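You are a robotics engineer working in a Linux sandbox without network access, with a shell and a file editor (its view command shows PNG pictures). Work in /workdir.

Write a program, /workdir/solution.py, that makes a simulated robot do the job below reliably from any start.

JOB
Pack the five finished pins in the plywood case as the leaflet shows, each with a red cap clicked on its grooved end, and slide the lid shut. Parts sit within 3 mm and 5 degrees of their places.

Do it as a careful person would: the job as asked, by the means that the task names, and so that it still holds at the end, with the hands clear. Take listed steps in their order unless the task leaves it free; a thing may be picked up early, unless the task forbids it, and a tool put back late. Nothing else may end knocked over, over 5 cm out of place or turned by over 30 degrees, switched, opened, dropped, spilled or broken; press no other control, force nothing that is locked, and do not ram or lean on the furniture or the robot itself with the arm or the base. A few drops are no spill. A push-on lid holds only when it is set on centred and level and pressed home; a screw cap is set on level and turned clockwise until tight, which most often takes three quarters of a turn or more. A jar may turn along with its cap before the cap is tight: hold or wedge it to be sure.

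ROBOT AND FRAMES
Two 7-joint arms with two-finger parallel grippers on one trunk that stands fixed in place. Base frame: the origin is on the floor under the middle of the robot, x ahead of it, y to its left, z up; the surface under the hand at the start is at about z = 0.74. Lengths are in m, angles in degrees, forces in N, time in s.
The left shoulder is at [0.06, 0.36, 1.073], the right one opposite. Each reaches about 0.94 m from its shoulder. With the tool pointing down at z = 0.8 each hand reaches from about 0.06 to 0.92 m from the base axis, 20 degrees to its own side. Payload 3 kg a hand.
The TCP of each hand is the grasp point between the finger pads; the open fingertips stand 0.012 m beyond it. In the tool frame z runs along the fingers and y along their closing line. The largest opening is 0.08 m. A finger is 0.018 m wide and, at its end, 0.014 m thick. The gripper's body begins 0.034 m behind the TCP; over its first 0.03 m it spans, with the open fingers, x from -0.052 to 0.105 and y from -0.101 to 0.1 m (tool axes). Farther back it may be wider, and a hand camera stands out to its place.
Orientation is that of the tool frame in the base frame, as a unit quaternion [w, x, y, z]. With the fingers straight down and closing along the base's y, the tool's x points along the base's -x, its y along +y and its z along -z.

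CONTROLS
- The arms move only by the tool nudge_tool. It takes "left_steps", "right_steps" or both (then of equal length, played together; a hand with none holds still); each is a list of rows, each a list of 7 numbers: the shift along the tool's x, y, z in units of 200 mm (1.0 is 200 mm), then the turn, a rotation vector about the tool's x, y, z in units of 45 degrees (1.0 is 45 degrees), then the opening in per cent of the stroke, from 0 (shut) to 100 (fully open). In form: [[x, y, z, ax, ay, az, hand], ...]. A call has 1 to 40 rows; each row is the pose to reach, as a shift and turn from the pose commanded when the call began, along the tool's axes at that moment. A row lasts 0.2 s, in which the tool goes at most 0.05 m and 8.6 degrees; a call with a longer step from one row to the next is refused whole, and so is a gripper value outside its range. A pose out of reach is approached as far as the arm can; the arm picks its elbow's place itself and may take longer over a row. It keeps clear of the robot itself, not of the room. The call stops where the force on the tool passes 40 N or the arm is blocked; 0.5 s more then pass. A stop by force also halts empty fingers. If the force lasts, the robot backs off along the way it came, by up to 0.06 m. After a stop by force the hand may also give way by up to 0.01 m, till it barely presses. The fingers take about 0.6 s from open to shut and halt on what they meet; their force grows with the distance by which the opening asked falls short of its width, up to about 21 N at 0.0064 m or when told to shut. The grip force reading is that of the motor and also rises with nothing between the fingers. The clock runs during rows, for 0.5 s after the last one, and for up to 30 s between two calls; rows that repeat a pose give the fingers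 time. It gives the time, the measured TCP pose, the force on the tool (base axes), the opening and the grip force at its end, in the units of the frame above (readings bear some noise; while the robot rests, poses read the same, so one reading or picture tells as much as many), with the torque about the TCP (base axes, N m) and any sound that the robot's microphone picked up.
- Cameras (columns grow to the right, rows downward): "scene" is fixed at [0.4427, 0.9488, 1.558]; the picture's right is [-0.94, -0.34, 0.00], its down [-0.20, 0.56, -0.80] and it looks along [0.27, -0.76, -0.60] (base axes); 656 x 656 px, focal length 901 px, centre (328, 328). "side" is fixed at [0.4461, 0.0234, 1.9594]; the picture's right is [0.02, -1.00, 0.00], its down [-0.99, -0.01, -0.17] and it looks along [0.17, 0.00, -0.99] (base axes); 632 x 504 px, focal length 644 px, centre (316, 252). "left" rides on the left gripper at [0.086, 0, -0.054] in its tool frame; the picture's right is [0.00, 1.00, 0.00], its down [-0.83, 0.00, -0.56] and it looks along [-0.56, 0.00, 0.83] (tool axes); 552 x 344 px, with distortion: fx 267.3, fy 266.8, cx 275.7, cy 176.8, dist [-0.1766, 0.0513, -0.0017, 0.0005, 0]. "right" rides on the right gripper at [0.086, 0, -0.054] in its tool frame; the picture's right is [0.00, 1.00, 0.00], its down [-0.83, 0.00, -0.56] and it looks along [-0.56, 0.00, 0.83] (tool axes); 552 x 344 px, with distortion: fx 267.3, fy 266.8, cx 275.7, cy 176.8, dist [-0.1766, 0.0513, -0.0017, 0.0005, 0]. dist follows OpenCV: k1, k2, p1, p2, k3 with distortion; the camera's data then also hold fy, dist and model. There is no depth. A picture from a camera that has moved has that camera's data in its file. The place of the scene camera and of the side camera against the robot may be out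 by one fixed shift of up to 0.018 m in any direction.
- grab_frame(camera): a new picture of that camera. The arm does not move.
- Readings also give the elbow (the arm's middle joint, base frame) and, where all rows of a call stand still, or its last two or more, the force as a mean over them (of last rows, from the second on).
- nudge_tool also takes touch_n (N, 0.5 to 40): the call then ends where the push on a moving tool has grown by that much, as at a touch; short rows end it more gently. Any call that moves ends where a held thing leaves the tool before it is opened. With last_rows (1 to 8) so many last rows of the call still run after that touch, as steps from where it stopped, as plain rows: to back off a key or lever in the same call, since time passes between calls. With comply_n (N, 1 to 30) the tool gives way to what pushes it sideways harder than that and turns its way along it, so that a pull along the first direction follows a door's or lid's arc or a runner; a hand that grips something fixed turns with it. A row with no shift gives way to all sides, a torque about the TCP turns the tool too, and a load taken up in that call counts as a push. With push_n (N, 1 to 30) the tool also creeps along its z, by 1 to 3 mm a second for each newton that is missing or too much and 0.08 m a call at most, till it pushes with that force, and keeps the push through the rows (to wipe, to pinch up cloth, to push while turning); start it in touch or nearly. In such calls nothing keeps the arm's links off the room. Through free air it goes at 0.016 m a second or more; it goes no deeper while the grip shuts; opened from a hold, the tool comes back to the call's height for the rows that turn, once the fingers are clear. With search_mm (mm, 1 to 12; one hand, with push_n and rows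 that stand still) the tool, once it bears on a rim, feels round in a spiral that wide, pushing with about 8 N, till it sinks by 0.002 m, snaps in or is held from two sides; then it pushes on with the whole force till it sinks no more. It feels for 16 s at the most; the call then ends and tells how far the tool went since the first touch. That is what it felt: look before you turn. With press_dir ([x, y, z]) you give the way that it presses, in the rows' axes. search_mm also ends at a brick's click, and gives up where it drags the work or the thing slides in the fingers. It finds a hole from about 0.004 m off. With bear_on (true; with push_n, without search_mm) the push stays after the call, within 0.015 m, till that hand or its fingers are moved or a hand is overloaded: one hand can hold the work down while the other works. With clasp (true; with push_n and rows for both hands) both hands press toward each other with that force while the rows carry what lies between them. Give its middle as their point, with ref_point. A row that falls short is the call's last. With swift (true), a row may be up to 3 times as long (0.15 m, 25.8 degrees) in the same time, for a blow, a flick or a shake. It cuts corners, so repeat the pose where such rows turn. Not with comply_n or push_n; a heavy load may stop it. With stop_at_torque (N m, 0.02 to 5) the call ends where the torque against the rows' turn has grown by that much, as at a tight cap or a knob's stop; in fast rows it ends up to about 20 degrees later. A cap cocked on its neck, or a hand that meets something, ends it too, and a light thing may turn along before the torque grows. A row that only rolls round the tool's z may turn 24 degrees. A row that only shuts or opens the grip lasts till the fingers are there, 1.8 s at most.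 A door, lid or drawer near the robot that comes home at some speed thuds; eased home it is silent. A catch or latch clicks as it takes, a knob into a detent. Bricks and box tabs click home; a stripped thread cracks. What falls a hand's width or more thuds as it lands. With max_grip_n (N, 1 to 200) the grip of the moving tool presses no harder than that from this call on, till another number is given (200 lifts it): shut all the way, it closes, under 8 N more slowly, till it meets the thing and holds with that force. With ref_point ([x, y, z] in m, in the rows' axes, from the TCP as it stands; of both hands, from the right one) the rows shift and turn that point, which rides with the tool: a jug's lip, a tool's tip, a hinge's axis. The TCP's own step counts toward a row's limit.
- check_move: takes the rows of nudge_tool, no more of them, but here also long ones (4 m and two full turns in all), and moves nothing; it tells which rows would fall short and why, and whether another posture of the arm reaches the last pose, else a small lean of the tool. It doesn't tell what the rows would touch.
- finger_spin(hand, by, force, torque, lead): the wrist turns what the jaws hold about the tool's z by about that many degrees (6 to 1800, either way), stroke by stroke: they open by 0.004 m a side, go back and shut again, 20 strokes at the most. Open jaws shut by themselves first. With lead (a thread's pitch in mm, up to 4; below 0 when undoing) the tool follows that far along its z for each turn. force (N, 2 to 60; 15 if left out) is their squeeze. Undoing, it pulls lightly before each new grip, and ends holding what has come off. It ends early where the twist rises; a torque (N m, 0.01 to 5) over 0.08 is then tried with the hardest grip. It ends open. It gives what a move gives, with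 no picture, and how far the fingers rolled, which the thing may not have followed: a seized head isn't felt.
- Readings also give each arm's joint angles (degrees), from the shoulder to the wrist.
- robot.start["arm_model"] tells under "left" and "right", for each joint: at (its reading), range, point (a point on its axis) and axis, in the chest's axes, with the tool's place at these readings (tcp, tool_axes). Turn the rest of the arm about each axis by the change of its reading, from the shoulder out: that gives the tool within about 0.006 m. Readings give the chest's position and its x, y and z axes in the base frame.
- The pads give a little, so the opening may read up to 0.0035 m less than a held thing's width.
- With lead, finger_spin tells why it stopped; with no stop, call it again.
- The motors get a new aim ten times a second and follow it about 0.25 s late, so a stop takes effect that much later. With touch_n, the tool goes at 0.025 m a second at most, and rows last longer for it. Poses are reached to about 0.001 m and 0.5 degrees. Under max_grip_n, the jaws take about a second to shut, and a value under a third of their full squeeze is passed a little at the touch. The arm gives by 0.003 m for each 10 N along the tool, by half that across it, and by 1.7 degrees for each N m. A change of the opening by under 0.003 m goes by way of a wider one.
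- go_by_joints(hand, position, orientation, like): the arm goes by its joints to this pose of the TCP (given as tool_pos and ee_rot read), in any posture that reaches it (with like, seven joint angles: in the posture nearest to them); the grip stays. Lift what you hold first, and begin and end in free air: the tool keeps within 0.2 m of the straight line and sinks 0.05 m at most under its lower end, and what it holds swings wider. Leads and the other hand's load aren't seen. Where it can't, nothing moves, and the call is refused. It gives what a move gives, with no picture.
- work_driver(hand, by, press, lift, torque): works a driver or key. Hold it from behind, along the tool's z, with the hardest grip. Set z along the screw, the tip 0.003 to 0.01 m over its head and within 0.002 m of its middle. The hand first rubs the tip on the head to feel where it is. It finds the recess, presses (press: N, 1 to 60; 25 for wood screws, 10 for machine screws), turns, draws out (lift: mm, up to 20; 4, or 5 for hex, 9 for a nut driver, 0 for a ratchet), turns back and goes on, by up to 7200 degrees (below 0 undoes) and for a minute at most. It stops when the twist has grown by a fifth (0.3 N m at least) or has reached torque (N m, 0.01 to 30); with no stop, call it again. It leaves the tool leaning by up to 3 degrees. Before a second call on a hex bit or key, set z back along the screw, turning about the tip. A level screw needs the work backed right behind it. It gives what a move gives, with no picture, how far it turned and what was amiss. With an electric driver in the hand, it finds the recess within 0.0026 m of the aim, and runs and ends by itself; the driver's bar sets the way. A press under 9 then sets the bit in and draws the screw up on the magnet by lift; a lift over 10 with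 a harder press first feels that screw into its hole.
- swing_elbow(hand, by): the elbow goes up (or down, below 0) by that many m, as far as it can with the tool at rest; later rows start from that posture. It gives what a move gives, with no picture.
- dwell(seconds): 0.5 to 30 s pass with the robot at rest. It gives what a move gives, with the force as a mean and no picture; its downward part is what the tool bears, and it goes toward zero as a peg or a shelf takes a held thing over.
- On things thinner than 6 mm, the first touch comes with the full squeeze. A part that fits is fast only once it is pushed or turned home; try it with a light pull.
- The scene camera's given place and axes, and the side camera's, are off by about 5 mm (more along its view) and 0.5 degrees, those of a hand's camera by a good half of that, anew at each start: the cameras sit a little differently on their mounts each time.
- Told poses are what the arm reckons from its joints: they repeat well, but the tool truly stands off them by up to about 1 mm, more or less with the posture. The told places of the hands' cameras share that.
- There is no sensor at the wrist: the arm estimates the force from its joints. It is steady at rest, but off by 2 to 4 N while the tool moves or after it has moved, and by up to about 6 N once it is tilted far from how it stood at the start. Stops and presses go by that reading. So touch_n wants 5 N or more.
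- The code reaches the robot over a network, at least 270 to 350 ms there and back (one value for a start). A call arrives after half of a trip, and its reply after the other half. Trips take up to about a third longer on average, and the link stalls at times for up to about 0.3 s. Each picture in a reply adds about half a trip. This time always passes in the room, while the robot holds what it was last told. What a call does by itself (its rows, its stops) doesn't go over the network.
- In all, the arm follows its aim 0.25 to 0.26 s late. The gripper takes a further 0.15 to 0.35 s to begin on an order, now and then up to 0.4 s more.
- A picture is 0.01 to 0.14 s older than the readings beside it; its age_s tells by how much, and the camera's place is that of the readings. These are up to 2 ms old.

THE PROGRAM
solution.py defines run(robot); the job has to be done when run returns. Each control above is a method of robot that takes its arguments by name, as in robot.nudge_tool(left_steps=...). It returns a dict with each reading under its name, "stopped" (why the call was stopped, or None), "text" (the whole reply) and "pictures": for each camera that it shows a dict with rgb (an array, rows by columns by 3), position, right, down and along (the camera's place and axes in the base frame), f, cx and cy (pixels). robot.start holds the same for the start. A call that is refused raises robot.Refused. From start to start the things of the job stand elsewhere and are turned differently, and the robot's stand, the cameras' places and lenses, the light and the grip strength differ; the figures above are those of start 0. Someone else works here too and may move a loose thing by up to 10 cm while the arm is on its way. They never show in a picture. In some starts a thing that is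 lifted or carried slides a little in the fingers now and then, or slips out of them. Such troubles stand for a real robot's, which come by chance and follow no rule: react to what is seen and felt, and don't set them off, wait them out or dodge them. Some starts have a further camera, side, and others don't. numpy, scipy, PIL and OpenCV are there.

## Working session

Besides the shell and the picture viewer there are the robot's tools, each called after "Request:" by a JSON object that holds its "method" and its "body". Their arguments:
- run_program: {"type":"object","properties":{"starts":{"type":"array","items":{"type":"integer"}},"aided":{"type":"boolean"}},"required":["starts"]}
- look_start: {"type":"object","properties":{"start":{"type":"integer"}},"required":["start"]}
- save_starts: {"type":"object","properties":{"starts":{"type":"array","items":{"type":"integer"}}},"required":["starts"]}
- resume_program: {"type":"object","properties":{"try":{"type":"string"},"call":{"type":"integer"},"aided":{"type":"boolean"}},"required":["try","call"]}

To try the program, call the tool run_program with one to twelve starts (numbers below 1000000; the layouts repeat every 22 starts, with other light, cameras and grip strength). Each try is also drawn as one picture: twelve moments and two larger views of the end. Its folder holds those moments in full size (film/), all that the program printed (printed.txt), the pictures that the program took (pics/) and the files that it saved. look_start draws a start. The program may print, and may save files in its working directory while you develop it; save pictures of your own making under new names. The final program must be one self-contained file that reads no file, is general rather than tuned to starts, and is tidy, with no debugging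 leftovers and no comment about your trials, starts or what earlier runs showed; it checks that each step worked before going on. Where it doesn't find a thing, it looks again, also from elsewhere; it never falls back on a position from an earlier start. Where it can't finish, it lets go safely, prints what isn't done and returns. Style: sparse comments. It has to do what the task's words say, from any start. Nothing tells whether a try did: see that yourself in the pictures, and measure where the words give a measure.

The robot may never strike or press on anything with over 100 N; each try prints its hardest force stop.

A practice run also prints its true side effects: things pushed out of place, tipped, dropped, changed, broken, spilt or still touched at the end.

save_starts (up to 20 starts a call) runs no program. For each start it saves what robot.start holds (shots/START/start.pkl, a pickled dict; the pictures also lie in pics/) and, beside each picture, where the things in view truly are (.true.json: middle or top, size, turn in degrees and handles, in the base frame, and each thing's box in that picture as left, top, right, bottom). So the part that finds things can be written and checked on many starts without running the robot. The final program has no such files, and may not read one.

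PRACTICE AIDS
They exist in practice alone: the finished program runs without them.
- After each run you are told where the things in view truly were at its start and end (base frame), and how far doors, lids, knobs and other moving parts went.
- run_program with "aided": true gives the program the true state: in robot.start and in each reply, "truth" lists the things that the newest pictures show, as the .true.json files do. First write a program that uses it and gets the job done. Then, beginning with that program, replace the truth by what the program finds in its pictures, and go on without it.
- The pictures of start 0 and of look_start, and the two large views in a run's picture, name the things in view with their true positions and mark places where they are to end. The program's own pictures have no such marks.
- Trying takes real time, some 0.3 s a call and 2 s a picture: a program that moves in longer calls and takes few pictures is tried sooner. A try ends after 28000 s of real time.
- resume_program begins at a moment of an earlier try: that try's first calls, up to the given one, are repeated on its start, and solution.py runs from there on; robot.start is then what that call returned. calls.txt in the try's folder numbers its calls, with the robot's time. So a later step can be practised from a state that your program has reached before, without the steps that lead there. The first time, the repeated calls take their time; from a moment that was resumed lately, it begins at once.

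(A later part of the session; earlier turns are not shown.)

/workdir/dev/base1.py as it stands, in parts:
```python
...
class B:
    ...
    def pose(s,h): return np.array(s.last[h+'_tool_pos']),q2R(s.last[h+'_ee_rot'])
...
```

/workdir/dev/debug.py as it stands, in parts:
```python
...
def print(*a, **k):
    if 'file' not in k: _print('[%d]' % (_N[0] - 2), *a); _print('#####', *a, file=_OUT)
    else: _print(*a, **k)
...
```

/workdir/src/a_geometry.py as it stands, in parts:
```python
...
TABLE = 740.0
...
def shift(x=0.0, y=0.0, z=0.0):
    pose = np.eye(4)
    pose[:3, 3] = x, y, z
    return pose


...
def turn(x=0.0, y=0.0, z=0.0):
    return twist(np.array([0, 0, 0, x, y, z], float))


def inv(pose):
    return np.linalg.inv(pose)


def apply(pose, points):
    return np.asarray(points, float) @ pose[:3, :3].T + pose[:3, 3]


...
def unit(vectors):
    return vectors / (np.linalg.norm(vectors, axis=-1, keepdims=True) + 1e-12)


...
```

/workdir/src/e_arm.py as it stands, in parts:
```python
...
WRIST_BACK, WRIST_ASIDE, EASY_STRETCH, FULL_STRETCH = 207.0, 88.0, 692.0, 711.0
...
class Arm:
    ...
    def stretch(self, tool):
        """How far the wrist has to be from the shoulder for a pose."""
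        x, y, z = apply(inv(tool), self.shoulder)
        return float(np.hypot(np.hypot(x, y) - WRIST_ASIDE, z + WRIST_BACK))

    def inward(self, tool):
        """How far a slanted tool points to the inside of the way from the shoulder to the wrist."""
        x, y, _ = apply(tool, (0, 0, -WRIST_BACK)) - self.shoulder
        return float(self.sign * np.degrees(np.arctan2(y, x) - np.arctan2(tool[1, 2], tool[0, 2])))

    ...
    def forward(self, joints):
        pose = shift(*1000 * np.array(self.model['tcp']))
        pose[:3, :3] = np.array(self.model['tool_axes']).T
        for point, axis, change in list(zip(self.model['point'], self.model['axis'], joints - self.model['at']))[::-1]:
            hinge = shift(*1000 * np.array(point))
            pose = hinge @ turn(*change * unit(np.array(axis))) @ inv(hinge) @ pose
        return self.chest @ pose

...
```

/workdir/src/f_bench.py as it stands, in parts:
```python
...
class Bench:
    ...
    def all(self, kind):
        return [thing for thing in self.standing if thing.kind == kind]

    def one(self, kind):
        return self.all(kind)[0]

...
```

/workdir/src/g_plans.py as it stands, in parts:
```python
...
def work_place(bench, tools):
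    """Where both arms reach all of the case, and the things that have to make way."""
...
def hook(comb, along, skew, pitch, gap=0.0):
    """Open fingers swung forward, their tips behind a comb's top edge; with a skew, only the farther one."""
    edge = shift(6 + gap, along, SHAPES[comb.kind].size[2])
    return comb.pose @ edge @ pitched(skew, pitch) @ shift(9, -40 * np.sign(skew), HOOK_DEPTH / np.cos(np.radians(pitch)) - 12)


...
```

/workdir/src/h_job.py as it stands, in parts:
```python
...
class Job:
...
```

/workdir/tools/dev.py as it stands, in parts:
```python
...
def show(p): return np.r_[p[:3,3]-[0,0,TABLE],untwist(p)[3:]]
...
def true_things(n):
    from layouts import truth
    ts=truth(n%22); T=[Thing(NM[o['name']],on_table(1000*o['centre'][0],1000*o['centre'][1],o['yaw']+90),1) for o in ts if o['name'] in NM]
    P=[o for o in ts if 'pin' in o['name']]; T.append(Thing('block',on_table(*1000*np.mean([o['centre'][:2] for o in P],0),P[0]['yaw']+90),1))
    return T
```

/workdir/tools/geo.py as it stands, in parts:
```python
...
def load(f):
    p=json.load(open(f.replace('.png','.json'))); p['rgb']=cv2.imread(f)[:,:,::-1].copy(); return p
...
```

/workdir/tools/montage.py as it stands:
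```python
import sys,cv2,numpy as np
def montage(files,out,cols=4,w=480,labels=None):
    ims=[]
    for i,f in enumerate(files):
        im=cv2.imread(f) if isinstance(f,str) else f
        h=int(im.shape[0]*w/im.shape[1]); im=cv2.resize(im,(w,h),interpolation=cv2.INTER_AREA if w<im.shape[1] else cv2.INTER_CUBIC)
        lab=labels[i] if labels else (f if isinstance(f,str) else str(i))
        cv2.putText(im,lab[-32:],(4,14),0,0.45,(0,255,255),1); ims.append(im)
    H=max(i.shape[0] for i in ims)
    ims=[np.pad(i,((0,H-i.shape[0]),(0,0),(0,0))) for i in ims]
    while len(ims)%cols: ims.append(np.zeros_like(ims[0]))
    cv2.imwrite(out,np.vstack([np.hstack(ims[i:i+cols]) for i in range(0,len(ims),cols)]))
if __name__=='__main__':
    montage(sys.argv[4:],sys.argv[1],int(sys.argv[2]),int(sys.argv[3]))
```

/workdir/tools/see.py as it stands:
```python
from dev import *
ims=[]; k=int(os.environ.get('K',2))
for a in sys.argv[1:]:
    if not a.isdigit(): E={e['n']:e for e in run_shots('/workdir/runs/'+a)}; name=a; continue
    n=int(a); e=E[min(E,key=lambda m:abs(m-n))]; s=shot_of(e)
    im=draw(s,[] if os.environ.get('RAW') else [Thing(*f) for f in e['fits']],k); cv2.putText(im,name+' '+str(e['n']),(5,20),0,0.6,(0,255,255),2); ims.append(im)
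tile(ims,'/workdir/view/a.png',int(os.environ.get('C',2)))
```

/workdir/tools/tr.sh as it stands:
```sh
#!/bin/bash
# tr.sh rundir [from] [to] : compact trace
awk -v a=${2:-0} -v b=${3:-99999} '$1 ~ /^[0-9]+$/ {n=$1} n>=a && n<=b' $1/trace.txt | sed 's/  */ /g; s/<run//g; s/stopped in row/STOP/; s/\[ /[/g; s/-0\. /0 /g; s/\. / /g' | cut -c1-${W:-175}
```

```bash
cd /workdir && W=165 tools/tr.sh runs/014_start10 50 101 | grep -v -e survey -e park -e regroup -e "fit find" | head -60
```

```text
 50 119.1 r travel<go<grasp [823 -290 72.2] yaw 68.0 [0.3 0 ] w 31.9 F [0.4 -0.4 -0.3] q -2 60 11 65 -11 57 -58 
 51 LOOK r confirm<grasp<take drift [-0.1 0.2 -0.2]
 fit confirm<grasp<take beech comb [830.8 -274.6 0 0 0 -22.3] d [1.9 1.2 0 0 0 0.1] 0.70 ERR [-5.2 -14.6 0 ] tilt 0 yaw -0.3
 52 121.3 r grasp<take<fetch [824.8 -289.3 50.4] yaw 67.4 [0 -0.2] w 31.9 F [-0.5 -0.1 0.1] q -1 62 10 63 -11 56 -58 
 53 123.4 r grasp<take<fetch [824.5 -289.5 22.2] yaw 68.0 [-0.2 0 ] w 31.9 F [0 -0.6 0.9] q -1 66 10 61 -11 54 -58 
 54 125.0 r set_jaws<close_on<grasp [824.5 -289.6 22.3] yaw 68.0 [-0.2 0 ] w 11.6 F [-0.7 0.1 1 ] q -1 66 10 61 -11 54 -58 
 55 126.8 r take<fetch<pack_comb [824.3 -289.3 62 ] yaw 68.0 [-0.2 0 ] w 11.6 F [0.4 0.6 -0.6] q -1 61 10 63 -11 56 -58 
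 56 130.2 r travel<go<pack_comb [653.7 -60.2 105.8] yaw 89.7 [0.2 0.1] w 11.6 F [0.8 -0.6 -0.7] q 10 38 18 100 -16 44 -53 
 57 LOOK r pack_comb drift [-0.2 0.1 0.3]
 fit check_load<pack_comb beech comb [653.8 -40.2 82.2 1.2 0.2 -0.6] d [-3.4 -0.1 1.6 -0.1 -1 0.3] 0.57 ERR [-0.2 -12.4 -1.8] tilt 0 yaw 0.4
 fit confirm<pack_comb case [690 -43.9 0 0 0 -0.3] d [-0.8 -0.2 0 0 0 0 ] 0.94 ERR [0 -0.9 0 ] tilt 0 yaw -0.3
 58 134.0 r pack_comb [652.1 -61.7 96.7] yaw 89.8 [6.8 -0.2] w 11.6 F [-1 -0.8 -0.7] q 6 39 22 103 -12 38 -58 
 59 140.2 r pack_comb [652.6 -66 44.5] yaw 89.9 [-0.8 -0.2] w 11.6 F [-0.6 0.3 1.3] q 12 44 15 99 -18 39 -52 STOP 27 (right hand): the force on the tool changed by a
##### Setback: the beech comb does not go down in its slot.
 62 147.2 r travel<go<view [800.1 -328.8 260.1] yaw 90.2 [-0.4 -0.2] w 11.6 F [1 0 -0.2] q -7 40 14 71 -10 70 -83 
 64 152.8 r travel<go<view [545.4 -240.8 281 ] yaw 0.0 [0.3 0 ] w 11.6 F [0 -0.8 -0.2] q 2 -5 12 132 2 53 12 
 67 160.8 l travel<go<view [800 330 259.7] yaw -90.1 [0 0.2] w 80.0 F [-1 -0.7 0.5] q -9 41 17 71 -12 70 -82 
 70 171.2 r travel<go<pack_comb [649.8 -60.2 106.6] yaw 90.1 [-1 -0.] w 11.6 F [-0.2 0.1 0.1] q 14 37 14 101 -14 44 -55 
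 71 LOOK r pack_comb drift [-0.3 0.3 0.3]
 fit check_load<pack_comb beech comb [649.9 -27.9 86.6 9.3 0.1 0 ] d [-9.8 -0.3 -0.7 0 -9.2 -0.1] 0.54 ERR [1 -0.5 -7.6] tilt 19 yaw -0.0
 fit confirm<pack_comb case [690.4 -43.3 0 0 0 -0.3] d [-0.2 -1 0 0 0 0 ] 0.94 ERR [0.4 -0.3 0 ] tilt 0 yaw -0.3
 72 175.2 r pack_comb [651.8 -71.2 96.2] yaw 90.2 [-2.3 0 ] w 11.6 F [0.2 0.6 -1.5] q 14 38 13 101 -15 44 -54 
 73 180.9 r pack_comb [652 -75.1 44.4] yaw 89.5 [-10.1 0.1] w 11.6 F [1.2 1 1.4] q 20 45 8 96 -21 46 -48 STOP 24 (right hand): the force on the tool changed by as mu
##### Setback: the beech comb does not go down in its slot.
 76 187.9 r travel<go<view [801 -329.5 260 ] yaw 90.2 [0 -0.3] w 11.6 F [-0.3 0.6 0.2] q -4 40 9 71 -6 69 -85 
 78 193.5 r travel<go<view [545.2 -240 280.5] yaw -0.1 [0.1 0.1] w 11.6 F [0.2 -2.3 -0.5] q 8 -5 6 132 1 53 13 
 81 201.4 l travel<go<view [799.6 329.6 259.5] yaw -90.0 [-0.2 0.1] w 80.0 F [-0.8 -0.3 -0.1] q -8 40 16 71 -10 70 -83 
 84 211.7 r travel<go<pack_comb [652.9 -76.1 107.5] yaw 91.0 [-10.1 -0.2] w 11.6 F [0.7 0.5 0 ] q 19 38 10 98 -20 51 -51 
 85 LOOK r pack_comb drift [-0.5 0 -0.2]
 fit check_load<pack_comb beech comb [652.6 -41.4 90.4 13.6 0.3 1.1] d [-1.8 0 -0.2 -0.1 -13.5 -0.2] 0.60 ERR [0.7 1.3 -4.9] tilt 18 yaw 0.1
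 fit confirm<pack_comb case [690.7 -47.8 0 0 0 0.9] d [-0.1 -0.9 0 0 0 0 ] 0.97 ERR [0.7 0.2 0 ] tilt 0 yaw -0.1
 86 214.7 r pack_comb [653.3 -77.3 96.7] yaw 90.8 [-15.8 -0.4] w 11.6 F [-0.6 -0.1 -1.1] q 22 40 8 94 -23 55 -48 
 87 220.3 r pack_comb [653.1 -80.2 44.7] yaw 90.7 [-23.6 -0.6] w 11.6 F [0.1 -0.2 1.6] q 26 48 4 89 -28 58 -43 STOP 24 (right hand): the force on the tool changed by
##### Setback: the beech comb does not go down in its slot.
 90 227.0 r travel<go<view [799.8 -330.6 260.4] yaw 90.0 [-0.4 -0.2] w 11.6 F [-0.8 -0.3 -0.9] q -3 39 7 72 -5 69 -85 
 92 232.5 r travel<go<view [545.5 -239.5 281.2] yaw -0.1 [0.2 0.5] w 11.6 F [-1.5 -0.9 0.5] q 9 -4 4 132 1 53 13 
 95 240.3 l travel<go<view [800.5 330 259.6] yaw -90.1 [0 0.2] w 80.0 F [-0.8 0.5 0.7] q -8 40 14 71 -10 70 -83 
 97 245.9 l travel<go<grasp [608.4 -58.3 97.8] yaw -87.7 [0 -0.2] w 31.5 F [-0.1 0.6 0.2] q 22 43 18 93 -18 47 -40 
 98 LOOK l confirm<grasp<bring_case drift [1.5 -0.9 -0.3]
 fit confirm<grasp<bring_case case [690.8 -53.1 0 0 0 2.3] d [0.1 0.3 0 0 0 0 ] 0.97 ERR [0.8 0.9 0 ] tilt 0 yaw 0.3
 99 248.1 l grasp<bring_case<pack_comb [608.3 -58.6 76.2] yaw -87.7 [0 -0.2] w 31.5 F [-0.2 1.3 -0.1] q 22 45 18 93 -18 45 -40 
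100 250.2 l grasp<bring_case<pack_comb [607.3 -56.1 46.8] yaw -87.4 [-0.1 0.1] w 31.5 F [-1.4 0.4 0.5] q 22 48 17 92 -19 42 -39 
101 251.7 l set_jaws<close_on<grasp [607.5 -56.2 47.2] yaw -87.6 [-0.2 0 ] w 8.9 F [-0.5 0.2 0.3] q 22 48 17 92 -19 42 -39 
```

```bash
cd /workdir && W=165 tools/tr.sh runs/014_start2 247 287 | grep -v -e "LOOK . view" -e "fit find" | head -60
```

```text
247 513.6 l grasp<take<fetch [836.7 215.5 46.7] yaw -96.4 [-0.9 -7.7] w 32.0 F [-0.2 -1.9 0.9] q 6 63 8 64 -10 46 -81 
248 515.8 l grasp<take<fetch [840.8 215.2 20.1] yaw -96.4 [-0.9 -7.7] w 32.0 F [0.6 0.2 -0.4] q 6 68 7 60 -10 45 -82 
249 517.2 l set_jaws<close_on<grasp [840.9 215.1 19 ] yaw -96.4 [-0.5 -8 ] w 11.2 F [-0.4 -1.3 0 ] q 6 68 7 60 -10 45 -81 
250 519.0 l take<fetch<pack_comb [840.5 215.3 58.8] yaw -96.4 [-0.5 -8 ] w 11.2 F [0.2 -0.6 -0.9] q 6 62 8 63 -10 47 -81 
251 522.3 l travel<go<pack_comb [725.3 -21 103.5] yaw -84.2 [-0.4 0.2] w 11.2 F [-0.6 -2.2 1.4] q 24 56 9 66 -8 59 -51 
252 LOOK l pack_comb drift [-0.7 0.8 0.5]
 fit check_load<pack_comb black comb [726.9 -37.7 84.2 0.7 0.2 5.9] d [-0.2 -0.8 -0.4 0 1 -0.1] 0.78 ERR [0 -0.8 -1.3] tilt 1 yaw -0.1
 fit confirm<pack_comb case [690.8 -42.1 0 0 0 6.2] d [0.4 -0.7 0 0 0 0 ] 0.88 ERR [-0.2 -0.1 0 ] tilt 0 yaw 0.2
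253 525.4 l pack_comb [726.5 -22 92.9] yaw -83.7 [-8.7 -1.3] w 11.2 F [0.9 -1.4 -1.1] q 21 54 11 73 -2 48 -56 
254 530.5 l pack_comb [728.7 -19.8 60.1] yaw -83.8 [-1.7 -0.3] w 11.2 F [0.6 -0.8 2.4] q 25 60 7 65 -6 54 -52 STOP 21 (left hand): the force on the tool changed by a
##### Setback: the black comb does not go down in its slot.
255 532.5 l regroup [728.3 -20 199.1] yaw -84.0 [-1.4 -0.2] w 11.2 F [0.9 -3.1 -1.8] q 24 49 8 64 -6 66 -52 
256 534.0 r regroup [499.3 -479.9 309.7] yaw -0.1 [-0.1 -0.1] w 19.0 F [-1 -0.9 -1.7] q 0 -15 -15 138 -5 56 -12 
257 538.6 l travel<park<go [501.3 479.6 312.1] yaw 0.1 [0 0.1] w 11.2 F [0.7 -0.7 2 ] q -2 -14 -12 137 -4 57 -12 
258 542.9 r travel<go<view [800.7 -330 259.9] yaw 90.0 [0.2 0 ] w 79.9 F [-0.5 0 -2.5] q 4 40 -2 71 2 69 -88 
260 548.5 r travel<park<go [499.8 -478.8 311.2] yaw -0.2 [-0.2 0.1] w 79.9 F [-0.5 0.3 -2.1] q -1 -15 -13 138 -4 57 -12 
261 552.7 l travel<go<view [799.4 329.4 259.4] yaw -90.2 [0.1 -0.1] w 11.2 F [-0.7 -1.1 -0.1] q 4 39 -2 72 1 69 -88 
263 557.6 l travel<go<pack_comb [725.4 -14.2 102.2] yaw -83.2 [-1.1 -0.1] w 11.2 F [-1.8 -1.1 -1.4] q 27 55 3 68 -2 57 -53 
264 LOOK l pack_comb drift [-0.8 0.6 0.1]
 fit check_load<pack_comb black comb [726.5 -27 86.2 -10 -0.5 7.2] d [6.5 -0.3 0.2 0 -9.9 -0.3] 0.78 ERR [-0.6 5.4 -0.5] tilt 9 yaw 0.2
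 fit confirm<pack_comb case [690.8 -37.2 0 0 0 7.2] d [0.5 -1.4 0 0 0 0.1] 0.87 ERR [-0.2 -0.2 0 ] tilt 0 yaw 0.2
265 560.9 l pack_comb [728.1 -23.7 92.3] yaw -83.2 [0.7 0.1] w 11.2 F [1.2 -1.5 0.3] q 29 58 2 63 -3 59 -52 
266 565.8 l pack_comb [728.2 -20.6 60.4] yaw -83.4 [8.7 0.7] w 11.2 F [1.2 -1.2 0.8] q 32 67 -1 52 -7 67 -49 STOP 20 (left hand): the force on the tool changed by as
##### Setback: the black comb does not go down in its slot.
267 567.8 l regroup [728.7 -20.8 199.2] yaw -83.4 [9.3 1.1] w 11.2 F [2.4 -0.4 1 ] q 32 57 -1 48 -7 80 -50 
268 569.2 r regroup [499.8 -479.1 311.1] yaw -0.2 [-0.2 0.1] w 79.9 F [-1 -1.3 -1.3] q -1 -15 -14 138 -4 57 -12 
269 574.1 l travel<park<go [497.8 479.6 309.1] yaw 0.3 [-0.3 0.2] w 11.2 F [0.5 -2.5 -0.7] q 10 -16 -24 138 -7 57 -9 
270 578.3 r travel<go<view [800.2 -329.9 260 ] yaw 90.2 [-0.3 0 ] w 79.9 F [-0.9 -1.1 -1.8] q 3 39 -1 71 0 69 -88 
272 583.9 r travel<park<go [500 -479.7 309.6] yaw -0.1 [0 0.1] w 79.9 F [0.1 -0.3 -1.9] q -3 -14 -12 138 -4 57 -12 
273 588.1 l travel<go<view [799.8 328.7 260.9] yaw -90.0 [0.2 0 ] w 11.2 F [0.3 -0.1 -1 ] q 9 40 -10 71 7 70 -91 
275 593.2 l travel<go<pack_comb [727.3 -20.4 101.3] yaw -83.7 [8.8 0.7] w 11.2 F [0.4 -1.2 1.7] q 36 62 -8 54 0 69 -52 
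276 LOOK l pack_comb drift [-1 0.9 0.5]
 fit check_load<pack_comb black comb [729.5 -38.3 78.6 -6.9 -0.5 6.9] d [-7.2 0.3 4.5 0.1 -6.9 -0.1] 0.86 ERR [0.4 -1.3 -5.9] tilt 10 yaw 0.9
 fit confirm<pack_comb case [691 -37.1 0 0 0 7.3] d [0.6 -1.8 0 0 0 0.1] 0.91 ERR [0 -1.1 0 ] tilt 0 yaw 0.3
277 596.1 l pack_comb [727.1 -18 97.6] yaw -83.2 [7.7 0.9] w 11.2 F [2.5 -2.1 1.4] q 35 61 -8 56 1 67 -52 
278 601.4 l pack_comb [726.7 -14.2 48.1] yaw -83.0 [15.8 1.9] w 11.2 F [1.7 -0.3 -0.4] q 36 75 -10 38 -2 78 -50 
279 602.9 l set_jaws<let_go<pack_comb [726.7 -14.2 48.1] yaw -83.0 [15.7 1.9] w 19.4 F [0.2 -1.1 0.7] q 36 75 -10 38 -2 77 -50 
280 604.5 l let_go<pack_comb [727 -25.6 91.4] yaw -83.0 [15.7 1.8] w 19.4 F [2.2 -1.5 1.6] q 36 77 -10 28 -2 85 -50 
##### Setback: the left arm did not get there (None).
281 605.9 l regroup [725.7 -24.3 187.9] yaw -83.0 [15.4 1.6] w 19.4 F [1.4 -0.6 1.5] q 36 72 -12 23 -1 95 -52 
##### Setback: the left arm did not get there (None).
282 607.5 l regroup [724.4 -23.9 200 ] yaw -83.1 [15.5 1.6] w 19.4 F [1.4 -0.7 0.4] q 37 68 -13 29 0 93 -52 
283 608.9 r regroup [499.5 -479.6 310 ] yaw -0.1 [0 0.1] w 79.9 F [-0.6 -0.5 -2.2] q -3 -15 -12 138 -4 57 -12 
284 610.0 l travel<park<go [722.9 -23.8 209.4] yaw -83.1 [15.5 1.7] w 19.4 F [1.8 -0.8 1.6] q 37 70 -13 25 0 96 -52 
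##### Setback: the left arm did not get there (None).
285 611.4 l regroup [722.9 -23.7 209.6] yaw -83.1 [15.5 1.7] w 19.4 F [0.8 -0.8 0.7] q 37 70 -13 25 0 96 -52 
286 612.8 r regroup [499.5 -479.6 309.9] yaw -0.1 [0 0.1] w 79.9 F [-1.2 -1.1 -1.4] q -3 -15 -12 138 -4 57 -12 
287 613.9 l travel<park<go [721.9 -22.5 220.6] yaw -83.1 [15.5 1.7] w 19.4 F [1.7 -1.1 1.6] q 37 68 -13 27 0 96 -52 
##### Setback: the left arm did not get there (None).
##### Not done: put in a black comb, put in a black comb, slide the lid shut.
```

```bash
cd /workdir && W=165 tools/tr.sh runs/014_start20 28 56 | grep -v -e survey -e park -e "fit find" | head -40; echo; W=170 tools/tr.sh runs/014_start1 262 270 | head -20; echo;  W=170 tools/tr.sh runs/014_start10 327 380 | grep -v -e "LOOK . view" -e "fit find" -e " r " -e "travel<go<view" | head -40; grep -h "shut_lid\|bring_case" runs/012_start0/trace.txt | grep -v -e fit -e LOOK | sed 's/  */ /g;s/\[ /[/g' | cut -c1-150 | tail -9
```

```text
 28 LOOK r confirm<bring_case<pack_comb drift [0.1 0.1 -0.1]
 fit confirm<bring_case<pack_comb case [689.7 -30.6 0 0 0 -0.2] d [-0.3 -0.6 0 0 0 -0.2] 0.99 ERR [-0.3 0.4 0 ] tilt 0 yaw -0.2
 29 65.9 r travel<go<grasp [813.3 -260.2 72.8] yaw 92.9 [0.2 0 ] w 20.7 F [-0.4 -0.8 0.2] q -3 59 16 68 -16 56 -78 
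 30 LOOK r confirm<grasp<take drift [0 0 -0.2]
 fit confirm<grasp<take beech comb [811.3 -245 0 0 0 2.6] d [0.2 0.2 0 0 0 0.1] 0.87 ERR [0.3 1 0 ] tilt 0 yaw -0.4
 31 68.0 r grasp<take<fetch [812.1 -261 49.2] yaw 92.4 [0.1 0.1] w 20.7 F [0.2 -1 0.6] q -3 61 15 67 -16 54 -78 
 32 70.1 r grasp<take<fetch [812.3 -261.3 21.8] yaw 92.4 [0.1 0.1] w 20.7 F [-1 -0.3 0.7] q -2 64 15 65 -17 53 -78 
 33 71.8 r set_jaws<close_on<grasp [812.3 -261.2 21.9] yaw 92.4 [0.1 0.1] w 10.9 F [-0.2 -0.9 0 ] q -2 64 15 65 -17 52 -78 
 34 73.7 r take<fetch<pack_comb [811.8 -261.2 62 ] yaw 92.4 [0.1 0.1] w 10.9 F [0.5 -0.4 -0.9] q -3 59 16 68 -16 55 -78 
 35 77.2 r travel<go<pack_comb [726.8 -46.1 103.9] yaw 90.2 [-0.2 -0.4] w 0.0 F [0.2 -0.7 0.3] q 12 51 17 78 -17 54 -56 STOP 11 (right hand): the held thing left the
##### Setback: the beech comb left the fingers.
 36 78.7 l regroup [500.5 476.7 311.7] yaw 0.1 [0.2 0.2] w 80.0 F [-0.7 0.1 -1.7] q -29 -15 14 138 4 57 -18 
 37 80.2 r set_jaws<regroup [726.8 -46.2 103.9] yaw 90.2 [-0.2 -0.4] w 5.9 F [0.9 -1.1 0.4] q 12 51 17 78 -17 54 -56 
 38 82.0 r regroup [727 -46.3 200.3] yaw 90.2 [-0.2 -0.4] w 5.9 F [-0.7 -0.3 -1.2] q 12 43 19 76 -15 63 -57 
 39 85.3 r travel<go<view [799.4 -330.1 260 ] yaw 90.0 [-0.2 0 ] w 80.0 F [-0.3 -0.7 -0.1] q -8 40 16 71 -11 70 -82 
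 42 95.8 l travel<go<view [799.8 329.7 260.3] yaw -89.8 [0.1 0.2] w 80.0 F [-0.7 0.6 -0.2] q -13 41 22 71 -16 71 -80 
 45 106.0 r travel<go<grasp [842 -282 71.5] yaw 91.2 [-0.1 -8.1] w 32.4 F [-0.1 0.4 0.5] q -4 60 14 68 -18 46 -77 
 46 LOOK r confirm<grasp<take drift [0.1 0.1 -0.5]
 fit confirm<grasp<take beech comb [848.2 -264.5 0 0 0 1.4] d [-0.4 0.4 0 0 0 -0.1] 0.82 ERR [0.2 1.5 0 ] tilt 0 yaw 0.4
 47 108.2 r grasp<take<fetch [843.4 -280.5 49.5] yaw 91.5 [0.5 -7.9] w 32.4 F [-0.3 -0.7 -0.3] q -4 63 14 66 -18 46 -78 
 48 110.3 r grasp<take<fetch [846.9 -281.1 21.4] yaw 91.6 [0 -8.4] w 32.4 F [-0.2 0.6 0.4] q -3 67 14 62 -18 44 -78 
 49 111.7 r set_jaws<close_on<grasp [847.3 -281 21.8] yaw 91.6 [0.2 -8.2] w 10.9 F [0.5 -0.1 1.6] q -3 67 14 62 -18 45 -78 
 50 113.6 r take<fetch<pack_comb [847.1 -280.5 61.9] yaw 91.6 [0.2 -8.2] w 10.9 F [-0.5 -0.1 -0.6] q -3 62 14 65 -18 47 -78 
 51 116.9 r travel<go<pack_comb [728.7 -46.4 105 ] yaw 89.5 [0 -0.] w 10.9 F [0.5 -2.1 -0.1] q 12 51 17 77 -16 55 -56 
 52 LOOK r pack_comb drift [0 0 -0.2]
 fit check_load<pack_comb beech comb [729.2 -29.7 84.4 0.5 -0.4 -0.6] d [-0.6 -0.1 -1 0.5 -0.6 0.1] 0.68 ERR [0.1 1.2 0.4] tilt 2 yaw 0.4
 fit confirm<pack_comb case [689.6 -30.9 0 0 0 -0.1] d [-0.1 -0.3 0 0 0 0.1] 0.92 ERR [-0.4 0.1 0 ] tilt 0 yaw -0.1
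 53 120.6 r pack_comb [728.4 -45.9 97.4] yaw 89.9 [6.7 0.1] w 10.9 F [-0.5 0.9 5.4] q 7 51 22 80 -15 49 -59 
 54 124.5 r pack_comb [728.1 -49.9 75.8] yaw 90.0 [5.7 0.2] w 11.3 F [0.3 1.5 0.1] q 8 53 21 80 -16 48 -59 STOP 15 (right hand): the force on the tool changed by as 
##### Setback: the beech comb does not go down in its slot.
 55 126.0 l regroup [501.7 479.6 308.9] yaw 0.0 [-0.1 -0.2] w 80.0 F [-0.2 0.9 0 ] q -30 -14 14 138 4 56 -19 
 56 127.8 r regroup [728.6 -50.5 199.6] yaw 90.0 [5.8 0.2] w 11.3 F [-0.7 -0.8 -1.2] q 6 43 24 79 -12 59 -60 

262 LOOK l confirm<rake<fetch drift [1.3 1 0.5]
 fit confirm<rake<fetch black comb [919.7 182.1 0 0 0 -24.8] d [-0.5 -0.3 0 0 0 -0.1] 0.78 ERR [0.7 0.1 0.5] tilt 0 yaw 0.2
263 532.8 l rake<fetch<pack_comb [925.3 219.9 44.2] yaw -168.7 [9.4 -47 ] w 79.8 F [1 2.6 1.8] q 8 78 -1 48 -59 16 -108 
264 534.6 l rake<fetch<pack_comb [926.9 219.2 22.8] yaw -168.7 [9.4 -47 ] w 79.8 F [0.5 1.3 1.2] q 8 83 0 42 -58 17 -110 
265 537.3 l rake<fetch<pack_comb [895.5 232.7 22.8] yaw -168.6 [9.2 -47 ] w 79.8 F [1 1.2 1.8] q 12 73 -10 59 -67 9 -93 
266 539.9 l rake<fetch<pack_comb [850.4 233.3 93.1] yaw -168.7 [9.3 -47 ] w 79.8 F [0.7 2.7 2.4] q 19 56 -18 80 -76 4 -80 
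267 LOOK l confirm<rake<fetch drift [1.5 1.2 0.8]
 fit confirm<rake<fetch black comb [891.6 194.4 0 0 0 -24.9] d [1.3 -0.6 0 0 0 -0.2] 0.79 ERR [0.6 -0.6 0.5] tilt 0 yaw 0.1
268 542.8 l travel<go<rake [849.9 175.6 87.3] yaw -204.9 [-17.5 -38.1] w 79.8 F [0.6 0.8 1.1] q -15 65 30 79 -62 6 -154 
269 LOOK l confirm<rake<fetch drift [1.8 0.6 1 ]
 fit confirm<rake<fetch black comb [890.4 195 0 0 0 -24.9] d [-1.4 0.1 0 0 0 0 ] 0.52 ERR [-0.6 0 0.5] tilt 0 yaw 0.1
 fit find<confirm<rake black comb [891.7 194.5 0 0 0 -24.7] d [0.1 0.1 0 0 0 -0.7] 0.50 ERR [0.7 -0.5 0.5] tilt 0 yaw 0.3
##### Setback: the black comb is not where it was.
270 545.3 l regroup [849.8 175.3 199.1] yaw -204.9 [-17.5 -38 ] w 79.8 F [0.9 0.1 0.3] q -22 54 41 86 -57 14 -160 

327 744.7 l travel<go<rake [885.5 283.4 87.2] yaw -151.7 [25.6 -47.4] w 79.8 F [-0.4 0.2 1.3] q 25 63 -29 73 -60 14 -76 
328 LOOK l confirm<rake<fetch drift [0.6 -2.2 0.2]
 fit confirm<rake<fetch black comb [936.4 242.4 0 0 0 2 ] d [-0.5 -0.6 0 0 0 -0.1] 0.94 ERR [-0.6 1.4 0.5] tilt 0 yaw 0.0
329 747.0 l rake<fetch<pack_comb [933.6 279.7 44.2] yaw -151.7 [25.6 -47.4] w 79.8 F [-1 -0.1 0.3] q 15 80 -20 46 -51 22 -90 
330 749.0 l rake<fetch<pack_comb [936.9 280.7 33.1] yaw -152.0 [25 -48.3] w 79.8 F [-1.2 -0.4 0.7] q 14 84 -19 40 -51 23 -91 
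##### Setback: the left arm did not get there (None).
331 751.0 l regroup [935.2 280.9 189.8] yaw -152.2 [25.2 -47.8] w 79.8 F [-0.3 1 0.1] q 16 60 -16 62 -51 24 -98 
##### Setback: the left arm did not get there (None).
332 752.6 l regroup [935.3 281.1 199.4] yaw -152.2 [25.2 -47.8] w 79.8 F [-0.3 0.4 0.4] q 16 59 -16 62 -51 24 -98 
334 760.8 l travel<park<go [500.1 479.1 309.6] yaw -0.2 [0 -0.1] w 79.8 F [-0.2 0.7 0.5] q 5 -15 -19 138 -6 57 -11 
340 779.6 l travel<go<rake [888.1 292.3 87.6] yaw -151.9 [25.3 -47.8] w 79.8 F [-0.4 -1.2 1 ] q 32 68 -40 76 -40 7 -87 
341 LOOK l confirm<rake<fetch drift [0.4 -2.3 0.1]
 fit confirm<rake<fetch black comb [936.4 242.6 0 0 0 2 ] d [-0.7 -0.2 0 0 0 -0.1] 0.94 ERR [-0.6 1.6 0.5] tilt 0 yaw 0.0
342 781.9 l rake<fetch<pack_comb [934.4 280.3 43.9] yaw -152.0 [25.8 -47.8] w 79.8 F [-2 0.2 0.7] q 21 82 -32 47 -35 19 -96 
343 783.8 l rake<fetch<pack_comb [938.1 280.5 39.6] yaw -151.5 [25.2 -48.5] w 79.8 F [-1.3 1.3 0.5] q 20 84 -31 44 -34 19 -95 STOP 5 (left hand): the arm was blocked (for
##### Setback: the fingers met something behind the black comb.
344 785.8 l regroup [938.3 280.3 198.4] yaw -151.5 [25.2 -48.5] w 79.8 F [-1.8 0 0.3] q 22 62 -28 63 -36 20 -103 
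346 794.0 l travel<park<go [500.1 480.8 310.9] yaw 0.1 [0.1 -0.1] w 79.8 F [-0.1 0.3 1 ] q 21 -18 -35 137 -12 58 -6 
352 812.4 l travel<go<rake [887 292.6 87 ] yaw -151.8 [25.7 -47.5] w 79.8 F [0.1 0.1 0.1] q 38 72 -47 78 -16 4 -103 
353 LOOK l confirm<rake<fetch drift [0.5 -2.1 0 ]
 fit confirm<rake<fetch black comb [936.4 242.5 0 0 0 2 ] d [-0.5 -0.2 0 0 0 -0.1] 0.93 ERR [-0.6 1.5 0.5] tilt 0 yaw 0.0
354 814.7 l rake<fetch<pack_comb [934 280 44.9] yaw -151.7 [25.4 -47.7] w 79.8 F [-0.6 0.5 0.3] q 26 85 -42 50 -14 16 -105 
355 816.4 l rake<fetch<pack_comb [938.7 276 48.5] yaw -151.8 [25.1 -49 ] w 79.8 F [0 1.2 2.9] q 26 86 -43 47 -14 16 -104 STOP 4 (left hand): the arm was blocked (forearm 
##### Setback: the fingers met something behind the black comb.
356 818.5 l regroup [938.9 277.5 198.1] yaw -151.8 [25.1 -48.8] w 79.8 F [-0.4 0.8 1.2] q 29 65 -38 64 -18 17 -112 
358 826.6 l travel<park<go [500.3 479.6 310.9] yaw 0.0 [0 0.6] w 79.8 F [-0.3 -0.9 1.4] q 43 -25 -54 136 -23 61 3 
364 845.8 l travel<go<rake [887.4 280.7 87.2] yaw -152.1 [25.5 -47.9] w 79.8 F [-1 -0.1 0.8] q 43 77 -51 78 8 5 -120 
365 LOOK l confirm<rake<fetch drift [0.6 -2.1 0.2]
 fit confirm<rake<fetch black comb [936.7 242.6 0 0 0 2 ] d [-0.1 -0.1 0 0 0 0 ] 0.93 ERR [-0.3 1.6 0.5] tilt 0 yaw 0.0
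366 848.0 l rake<fetch<pack_comb [931.2 279.3 51.8] yaw -151.6 [26.1 -47.2] w 79.8 F [-0.1 -0.6 0.8] q 32 89 -53 53 10 15 -118 STOP 4 (left hand): the arm was blocked (fo
##### Setback: the left arm did not get there (STOP 4 (left hand): the arm was blocked (forearm on something outside); the commanded pose is now the measured one).
367 850.1 l regroup [931.8 280.3 199.9] yaw -151.7 [25.9 -47.4] w 79.8 F [-1.1 -0.4 1.4] q 38 70 -51 67 9 17 -129 
369 858.3 l travel<park<go [499 479 309.9] yaw 0.0 [-0.1 0 ] w 79.8 F [-0.4 -0.2 0.5] q 92 38 -115 136 37 67 -44 
370 862.4 l swing<park<go [499.8 480.4 309.6] yaw 0.1 [0 -0.3] w 79.8 F [-0.5 0.1 1.3] q -6 -15 -9 138 -2 56 -13 
376 881.8 l travel<go<rake [886.9 292.3 86.9] yaw -152.2 [25.3 -47.7] w 79.8 F [-0.1 0.4 1.5] q 26 64 -32 73 -58 12 -77 
377 LOOK l confirm<rake<fetch drift [0.6 -2 0 ]
 fit confirm<rake<fetch black comb [936.4 242.4 0 0 0 2 ] d [-0.6 -0.4 0 0 0 -0.1] 0.94 ERR [-0.6 1.4 0.5] tilt 0 yaw 0.0
378 884.1 l rake<fetch<pack_comb [933.8 279.9 43.9] yaw -151.9 [25.6 -47.7] w 79.8 F [-0.5 -0.2 0 ] q 16 80 -22 46 -49 21 -90 
379 886.0 l rake<fetch<pack_comb [936.6 282 33.6] yaw -151.5 [25.4 -48.1] w 79.8 F [-1.1 0.5 0.1] q 15 84 -21 41 -48 22 -92 
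##### Setback: the left arm did not get there (None).
 29 67.2 r bring_case<pack_comb<run [650.1 -53.3 130. ] yaw 95.9 [-0. 0.2] w 29.0 F [-2.8 -0.6 -1.2] q 7 37 23 100 -19 47 -57 
289 587.0 r take<fetch<shut_lid [595.6 -303.7 60.1] yaw 79.7 [0.1 0.1] w 15.8 F [-3.4 -0.1 -3.3] q -10 27 15 128 -15 26 -63 
290 590.3 r travel<go<shut_lid [677.5 -45.8 125.9] yaw 95.7 [0. -0.2] w 15.8 F [-3.2 -1.8 -3. ] q 9 41 22 92 -18 50 -58 
292 593.7 r shut_lid<run<run [442.9 -67.7 82.1] yaw 95.6 [-1. 2.] w 15.8 F [-4. -1.1 -2.6] q 9 19 26 139 -18 27 -46 
293 595.6 r shut_lid<run<run [445. -67.4 72.2] yaw 95.8 [-0.7 1.9] w 15.8 F [-3.4 -1.1 2.1] q 10 21 25 138 -19 26 -45 
294 603.3 r shut_lid<run<run [606.1 -52.8 66.6] yaw 95.6 [-1.5 0.3] w 15.8 F [-5.9 -0.9 -1.6] q 10 38 20 108 -22 38 -52 
296 608.2 r shut_lid<run<run [718.3 -29.5 66.4] yaw 84.4 [-1.5 0.3] w 15.8 F [-3.7 -3.1 -0.9] q 15 55 16 75 -18 53 -48 
297 609.6 r set_jaws<let_go<shut_lid [718.4 -29.3 66.7] yaw 84.4 [-1.3 0.4] w 31.8 F [-3.5 -1.6 -2.1] q 15 55 17 75 -18 53 -48 
298 611.9 r let_go<shut_lid<run [719. -27.5 156.3] yaw 84.4 [-1.3 0.4] w 31.8 F [-3.2 -1.4 -2.2] q 14 47 18 76 -16 61 -49 
```

```bash
cd /workdir && cat > /tmp/k1.py <<'EOF'
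from dev import *
class R: start=pickle.load(open('/workdir/shots/0/start.pkl','rb'))
a=Job(R).left
def pts(q):
    m=a.model; P=[]; T=np.eye(4)
    for p,ax,c in zip(m['point'],m['axis'],np.array(q)-m['at']):
        P.append(apply(a.chest@T,1000*np.array(p))-[0,0,TABLE]); h=shift(*1000*np.array(p)); T=T@h@turn(*c*unit(np.array(ax)))@inv(h)
    return np.array(P)
for n,q in (('short',(14,84,-19,40,-51,23,-91)),('blk',(20,84,-31,44,-34,19,-95)),('blk',(26,86,-43,47,-14,16,-104)),('blk',(32,89,-53,53,10,15,-118)),('ok s1',(8,83,0,42,-58,17,-110)),('ok',(0,80,3,49,-61,7,-118))):
    P=pts(q); t=a.forward(np.array(q)); print(n,'elbow',P[3].round(),'j5',P[4].round(),'j6',P[5].round(),'j7',P[6].round(),'tcp',(t[:3,3]-[0,0,TABLE]).round(),'stretch %.0f'%a.stretch(t),'true %.0f'%np.linalg.norm(P[5]-P[1]))
EOF
./py /tmp/k1.py; grep -m2 "blocked" runs/014_start10/trace.txt | cut -c150-400; K=1 C=2 ./py tools/see.py 014_start1 262 269 014_start10 51 57
```

```text
short elbow [379. 308. 288.] j5 [746. 278. 152.] j6 [746. 278. 152.] j7 [866. 241.  92.] tcp [938. 279.  34.] stretch 711 true 715
blk elbow [377. 290. 296.] j5 [743. 270. 154.] j6 [743. 270. 154.] j7 [865. 235. 100.] tcp [938. 272.  42.] stretch 709 true 711
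blk elbow [372. 271. 295.] j5 [738. 262. 154.] j6 [738. 262. 154.] j7 [867. 232. 112.] tcp [940. 268.  55.] stretch 708 true 708
blk elbow [364. 248. 289.] j5 [727. 263. 139.] j6 [727. 263. 139.] j7 [861. 249. 109.] tcp [932. 289.  51.] stretch 701 true 701
ok s1 elbow [381. 315. 290.] j5 [739. 265. 137.] j6 [739. 265. 137.] j7 [852. 203.  86.] tcp [925. 218.  19.] stretch 707 true 713
ok elbow [386. 356. 307.] j5 [736. 343. 130.] j6 [736. 343. 130.] j7 [849. 275.  87.] tcp [922. 282.  20.] stretch 696 true 706
left hand): the arm was blocked (forearm on something outside); the commanded pose is now the measured one
ft hand): the arm was blocked (forearm on something outside); the commanded pose is now the measured one
```

View /workdir/view/a.png

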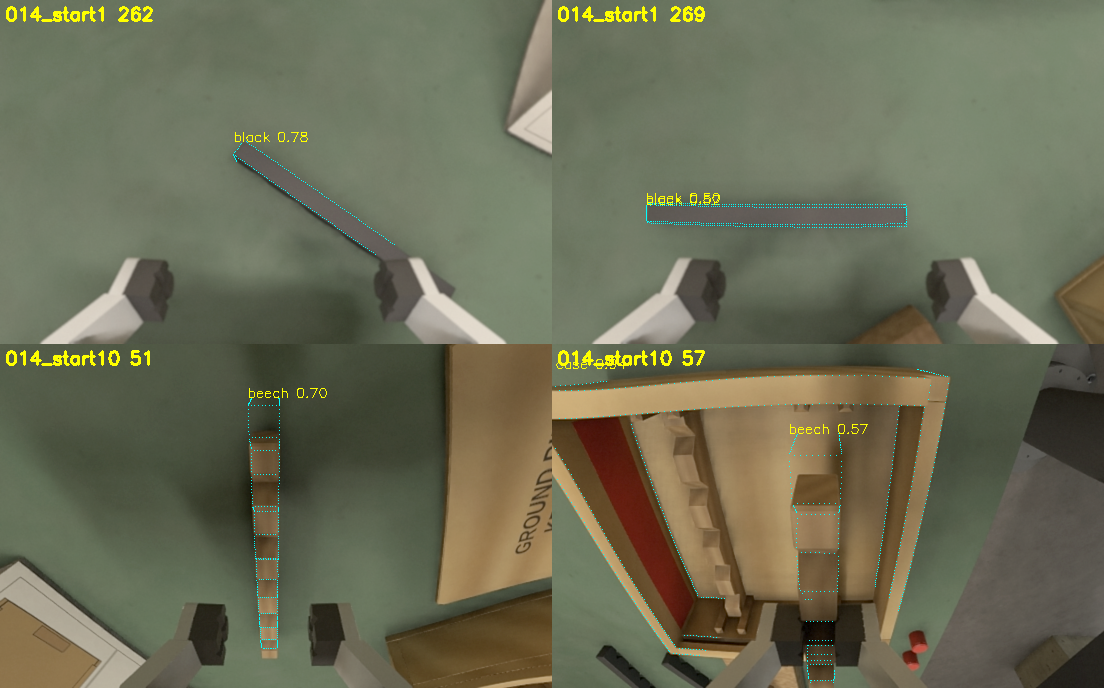

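```bash
cd /workdir && cat > /tmp/h2.py <<'EOF'
from dev import *
import dev
class R: start=pickle.load(open('/workdir/shots/0/start.pkl','rb'))
def low(arm,tool):
    back=apply(tool,(0,0,-WRIST_BACK)); z=tool[:3,2]
    elbow=(arm.shoulder+back)/2+[0,0,70]
    u=elbow-back; u=unit(u-z*(u@z)); W=back+WRIST_ASIDE*u; n=abs(np.cross(z,u)[2])
    return W[2]-130*n-45*np.sqrt(1-n*n)-TABLE,W,n
a=Job(R).left
for n,q in (('short',(14,84,-19,40,-51,23,-91)),('blk',(20,84,-31,44,-34,19,-95)),('blk',(26,86,-43,47,-14,16,-104)),('ok s1',(8,83,0,42,-58,17,-110)),('ok',(0,80,3,49,-61,7,-118))):
    print(n,low(a,a.forward(np.array(q))))
dev.HOOK_DEPTH=6
for n,kind in ((1,'black'),(2,'black'),(10,'black'),(11,'black'),(18,'black'),(20,'black'),(14,'beech'),(19,'beech')):
    job=Job(R); b=job.bench; b.standing=true_things(n); case=b.one('case'); case.pose,_=work_place(b,job.tools)
    arm=job.left if kind=='black' else job.right
    cs=sorted(b.all(kind+' comb'),key=lambda c:c.pose[0,3]); b.standing.remove(cs[0]); t=cs[1]
    print(n,kind,show(t.pose)[[0,1,5]].round())
    for sk in (-26*arm.sign,0,18*arm.sign,26*arm.sign,36*arm.sign):
        o=''
        for al in (-28,0,28):
            for p in (36,42,48):
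                h=hook(t,al,sk,p,2.5); o+=' %3.0f/%2.0f'%(arm.stretch(h),low(arm,h)[0])
            o+=' |'
        if arm.inward(h)<30: print('  sk%3d'%sk,o,'i%3.0f'%arm.inward(h))
EOF
./py /tmp/h2.py
```

```text
short (np.float64(11.850734500340764), array([741.45, 274.49, 883.36]), np.float64(0.8073777410208758))
blk (np.float64(19.255078375874632), array([740.71, 268.89, 890.44]), np.float64(0.802678664860427))
blk (np.float64(28.884123115710622), array([741.74, 266.22, 900.64]), np.float64(0.8109829034837176))
ok s1 (np.float64(7.138858066158491), array([727.39, 251.32, 861.67]), np.float64(0.605584299873297))
ok (np.float64(11.846822207222772), array([716.12, 310.94, 844.9 ]), np.float64(0.398281596549506))
1 black [919. 182. -25.]
  sk  0  718/73 713/45 710/14 | 724/71 719/43 716/13 | 731/69 726/41 723/12 | i 18
  sk 18  714/87 709/62 707/34 | 721/91 715/68 714/42 | 728/95 723/74 721/51 | i -1
  sk 26  710/72 704/44 702/14 | 716/75 711/47 708/16 | 724/78 718/51 716/20 | i-10
  sk 36  706/63 700/37 697/13 | 712/64 707/37 703/12 | 719/65 714/38 710/11 | i-22
2 black [923. 235. -22.]
  sk  0  713/73 708/44 705/14 | 720/70 714/42 711/12 | 727/68 721/40 718/12 | i 18
  sk 18  709/88 704/64 702/36 | 716/92 711/70 709/44 | 724/97 719/76 717/54 | i -0
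  sk 26  705/73 699/45 697/14 | 711/76 706/48 704/17 | 719/79 714/52 711/21 | i-10
  sk 36  701/63 695/37 692/12 | 707/64 702/37 698/12 | 715/66 709/38 706/11 | i-22
10 black [937. 241.   2.]
  sk-26  728/72 722/44 720/14 | 722/70 716/42 714/12 | 717/68 712/40 709/11 | i 19
  sk  0  737/73 731/45 728/15 | 731/76 726/48 723/18 | 727/79 722/52 719/21 | i -9
  sk 18  724/62 718/37 714/15 | 719/62 713/37 709/14 | 715/63 709/37 706/13 | i-28
  sk 26  725/62 719/40 714/22 | 720/62 713/39 709/20 | 715/62 709/39 705/19 | i-38
  sk 36  729/66 724/47 720/30 | 723/65 718/46 714/29 | 718/65 712/45 708/27 | i-50
11 black [919. 207.   3.]
  sk-26  719/78 713/50 711/19 | 712/75 706/47 704/16 | 705/72 700/44 697/13 | i 15
  sk  0  727/69 721/41 718/12 | 720/71 714/43 712/13 | 714/74 708/45 706/15 | i-13
  sk 18  713/62 707/38 703/18 | 707/62 701/38 697/17 | 701/62 695/37 691/16 | i-32
  sk 26  715/63 709/42 705/25 | 708/63 702/42 698/23 | 702/62 696/41 692/22 | i-42
  sk 36  721/68 716/50 712/33 | 713/67 708/48 704/32 | 706/66 701/47 697/31 | i-54
18 black [927. 236.  10.]
  sk-26  727/88 722/63 720/35 | 717/84 712/58 710/28 | 708/80 703/53 701/23 | i  9
  sk  0  734/65 728/37 724/11 | 724/66 718/38 715/11 | 716/67 710/39 707/11 | i-20
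  sk 18  720/62 713/41 709/22 | 710/62 704/40 700/21 | 702/62 696/39 692/20 | i-38
  sk 26  723/65 717/46 713/29 | 713/65 707/45 703/28 | 704/64 699/44 694/26 | i-48
  sk 36  731/71 726/53 723/37 | 720/70 716/52 713/36 | 711/69 706/51 703/35 | i-59
20 black [931. 225. -15.]
  sk  0  725/86 720/61 718/33 | 727/83 722/56 720/26 | 731/79 726/52 723/21 | i 10
  sk 18  717/74 712/46 710/15 | 721/77 715/49 713/18 | 725/80 720/53 717/22 | i -9
  sk 26  714/65 709/38 705/11 | 717/66 712/39 709/11 | 721/68 716/40 713/11 | i-19
  sk 36  713/61 707/38 703/17 | 716/62 709/37 705/16 | 719/62 713/37 709/15 | i-31
14 beech [ 932. -261.   13.]
  sk  0  727/82 721/54 719/24 | 723/85 718/59 715/28 | 720/89 715/63 713/34 | i  6
  sk-18  721/84 715/57 713/26 | 717/80 711/53 709/22 | 713/77 707/49 705/18 | i-13
  sk-26  717/71 711/43 708/15 | 713/70 707/42 704/14 | 710/68 704/41 701/14 | i-23
  sk-36  715/65 709/40 705/17 | 711/65 705/40 701/19 | 709/65 702/41 698/20 | i-35
19 beech [ 919. -218.    3.]
  sk 26  703/68 697/41 694/14 | 706/69 701/42 698/14 | 710/71 705/43 702/14 | i 18
  sk  0  714/89 708/64 706/35 | 716/85 711/59 709/29 | 720/82 714/54 712/24 | i-10
  sk-18  703/67 697/40 694/15 | 705/66 699/40 696/15 | 708/65 702/40 698/16 | i-28
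  sk-26  702/65 696/40 692/20 | 705/65 698/41 694/21 | 708/65 702/42 698/22 | i-38
  sk-36  704/66 698/45 694/28 | 707/67 701/47 697/29 | 711/68 706/48 701/31 | i-50
```

```bash
cd /workdir && cat > /tmp/k2.py <<'EOF'
from dev import *
class R: start=pickle.load(open('/workdir/shots/0/start.pkl','rb'))
J=Job(R)
def pts(a,q):
    m=a.model; P=[]; A=[]; T=np.eye(4)
    for p,ax,c in zip(m['point'],m['axis'],np.array(q)-m['at']):
        P.append(apply(a.chest@T,1000*np.array(p))-[0,0,TABLE]); A.append((a.chest@T)[:3,:3]@ax); h=shift(*1000*np.array(p)); T=T@h@turn(*c*unit(np.array(ax)))@inv(h)
    return np.array(P),np.array(A)
for a,n,q in ((J.left,'short',(14,84,-19,40,-51,23,-91)),(J.left,'short',(15,84,-21,41,-48,22,-92)),(J.left,'blk',(20,84,-31,44,-34,19,-95)),(J.left,'blk',(26,86,-43,47,-14,16,-104)),(J.left,'blk',(32,89,-53,53,10,15,-118)),(J.left,'ok s1',(8,83,0,42,-58,17,-110)),(J.left,'ok s1',(12,73,-10,59,-67,9,-93)),(J.right,'ok',(0,80,3,49,-61,7,-118))):
    P,A=pts(a,q); n6=A[5]*np.sign(-A[5][2]); d=unit(np.array([0,0,-1.])+n6*n6[2])
    print(n,'axis6',A[5],'W',P[5].round(),'low',(P[5]+130*n6+45*d).round(),(P[5]+120*n6+30*d).round())
EOF
./py /tmp/k2.py; ls runs/014_start10/film; ./py - <<'EOF'
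import cv2,glob,numpy as np
fs=sorted(glob.glob('/workdir/runs/014_start10/film/*.png')); print([(f.split('/')[-1],cv2.imread(f).shape) for f in fs][-4:])
EOF
```

```text
short axis6 [0.5  0.29 0.82] W [746. 278. 152.] low [713. 259.  20.] [708. 256.  37.]
short axis6 [0.5  0.3  0.81] W [745. 277. 149.] low [711. 257.  18.] [706. 254.  35.]
blk axis6 [0.46 0.37 0.81] W [743. 270. 154.] low [711. 245.  22.] [706. 241.  39.]
blk axis6 [0.37 0.48 0.79] W [738. 262. 154.] low [712. 228.  23.] [708. 223.  40.]
blk axis6 [0.23 0.65 0.72] W [727. 263. 139.] low [707. 209.  15.] [706. 205.  32.]
ok s1 axis6 [0.56 0.46 0.69] W [739. 265. 137.] low [691. 225.  14.] [688. 223.  32.]
ok s1 axis6 [0.65 0.17 0.74] W [724. 284. 156.] low [672. 271.  30.] [668. 269.  47.]
ok axis6 [-0.55  0.51 -0.65] W [ 736. -343.  130.] low [ 685. -296.   10.] [ 683. -295.   28.]
00_0s.png
01_43s.png
02_66s.png
03_111s.png
04_161s.png
05_207s.png
06_295s.png
07_367s.png
08_505s.png
09_693s.png
10_770s.png
11_894s.png
[('08_505s.png', (400, 640, 3)), ('09_693s.png', (400, 640, 3)), ('10_770s.png', (400, 640, 3)), ('11_894s.png', (400, 640, 3))]
```

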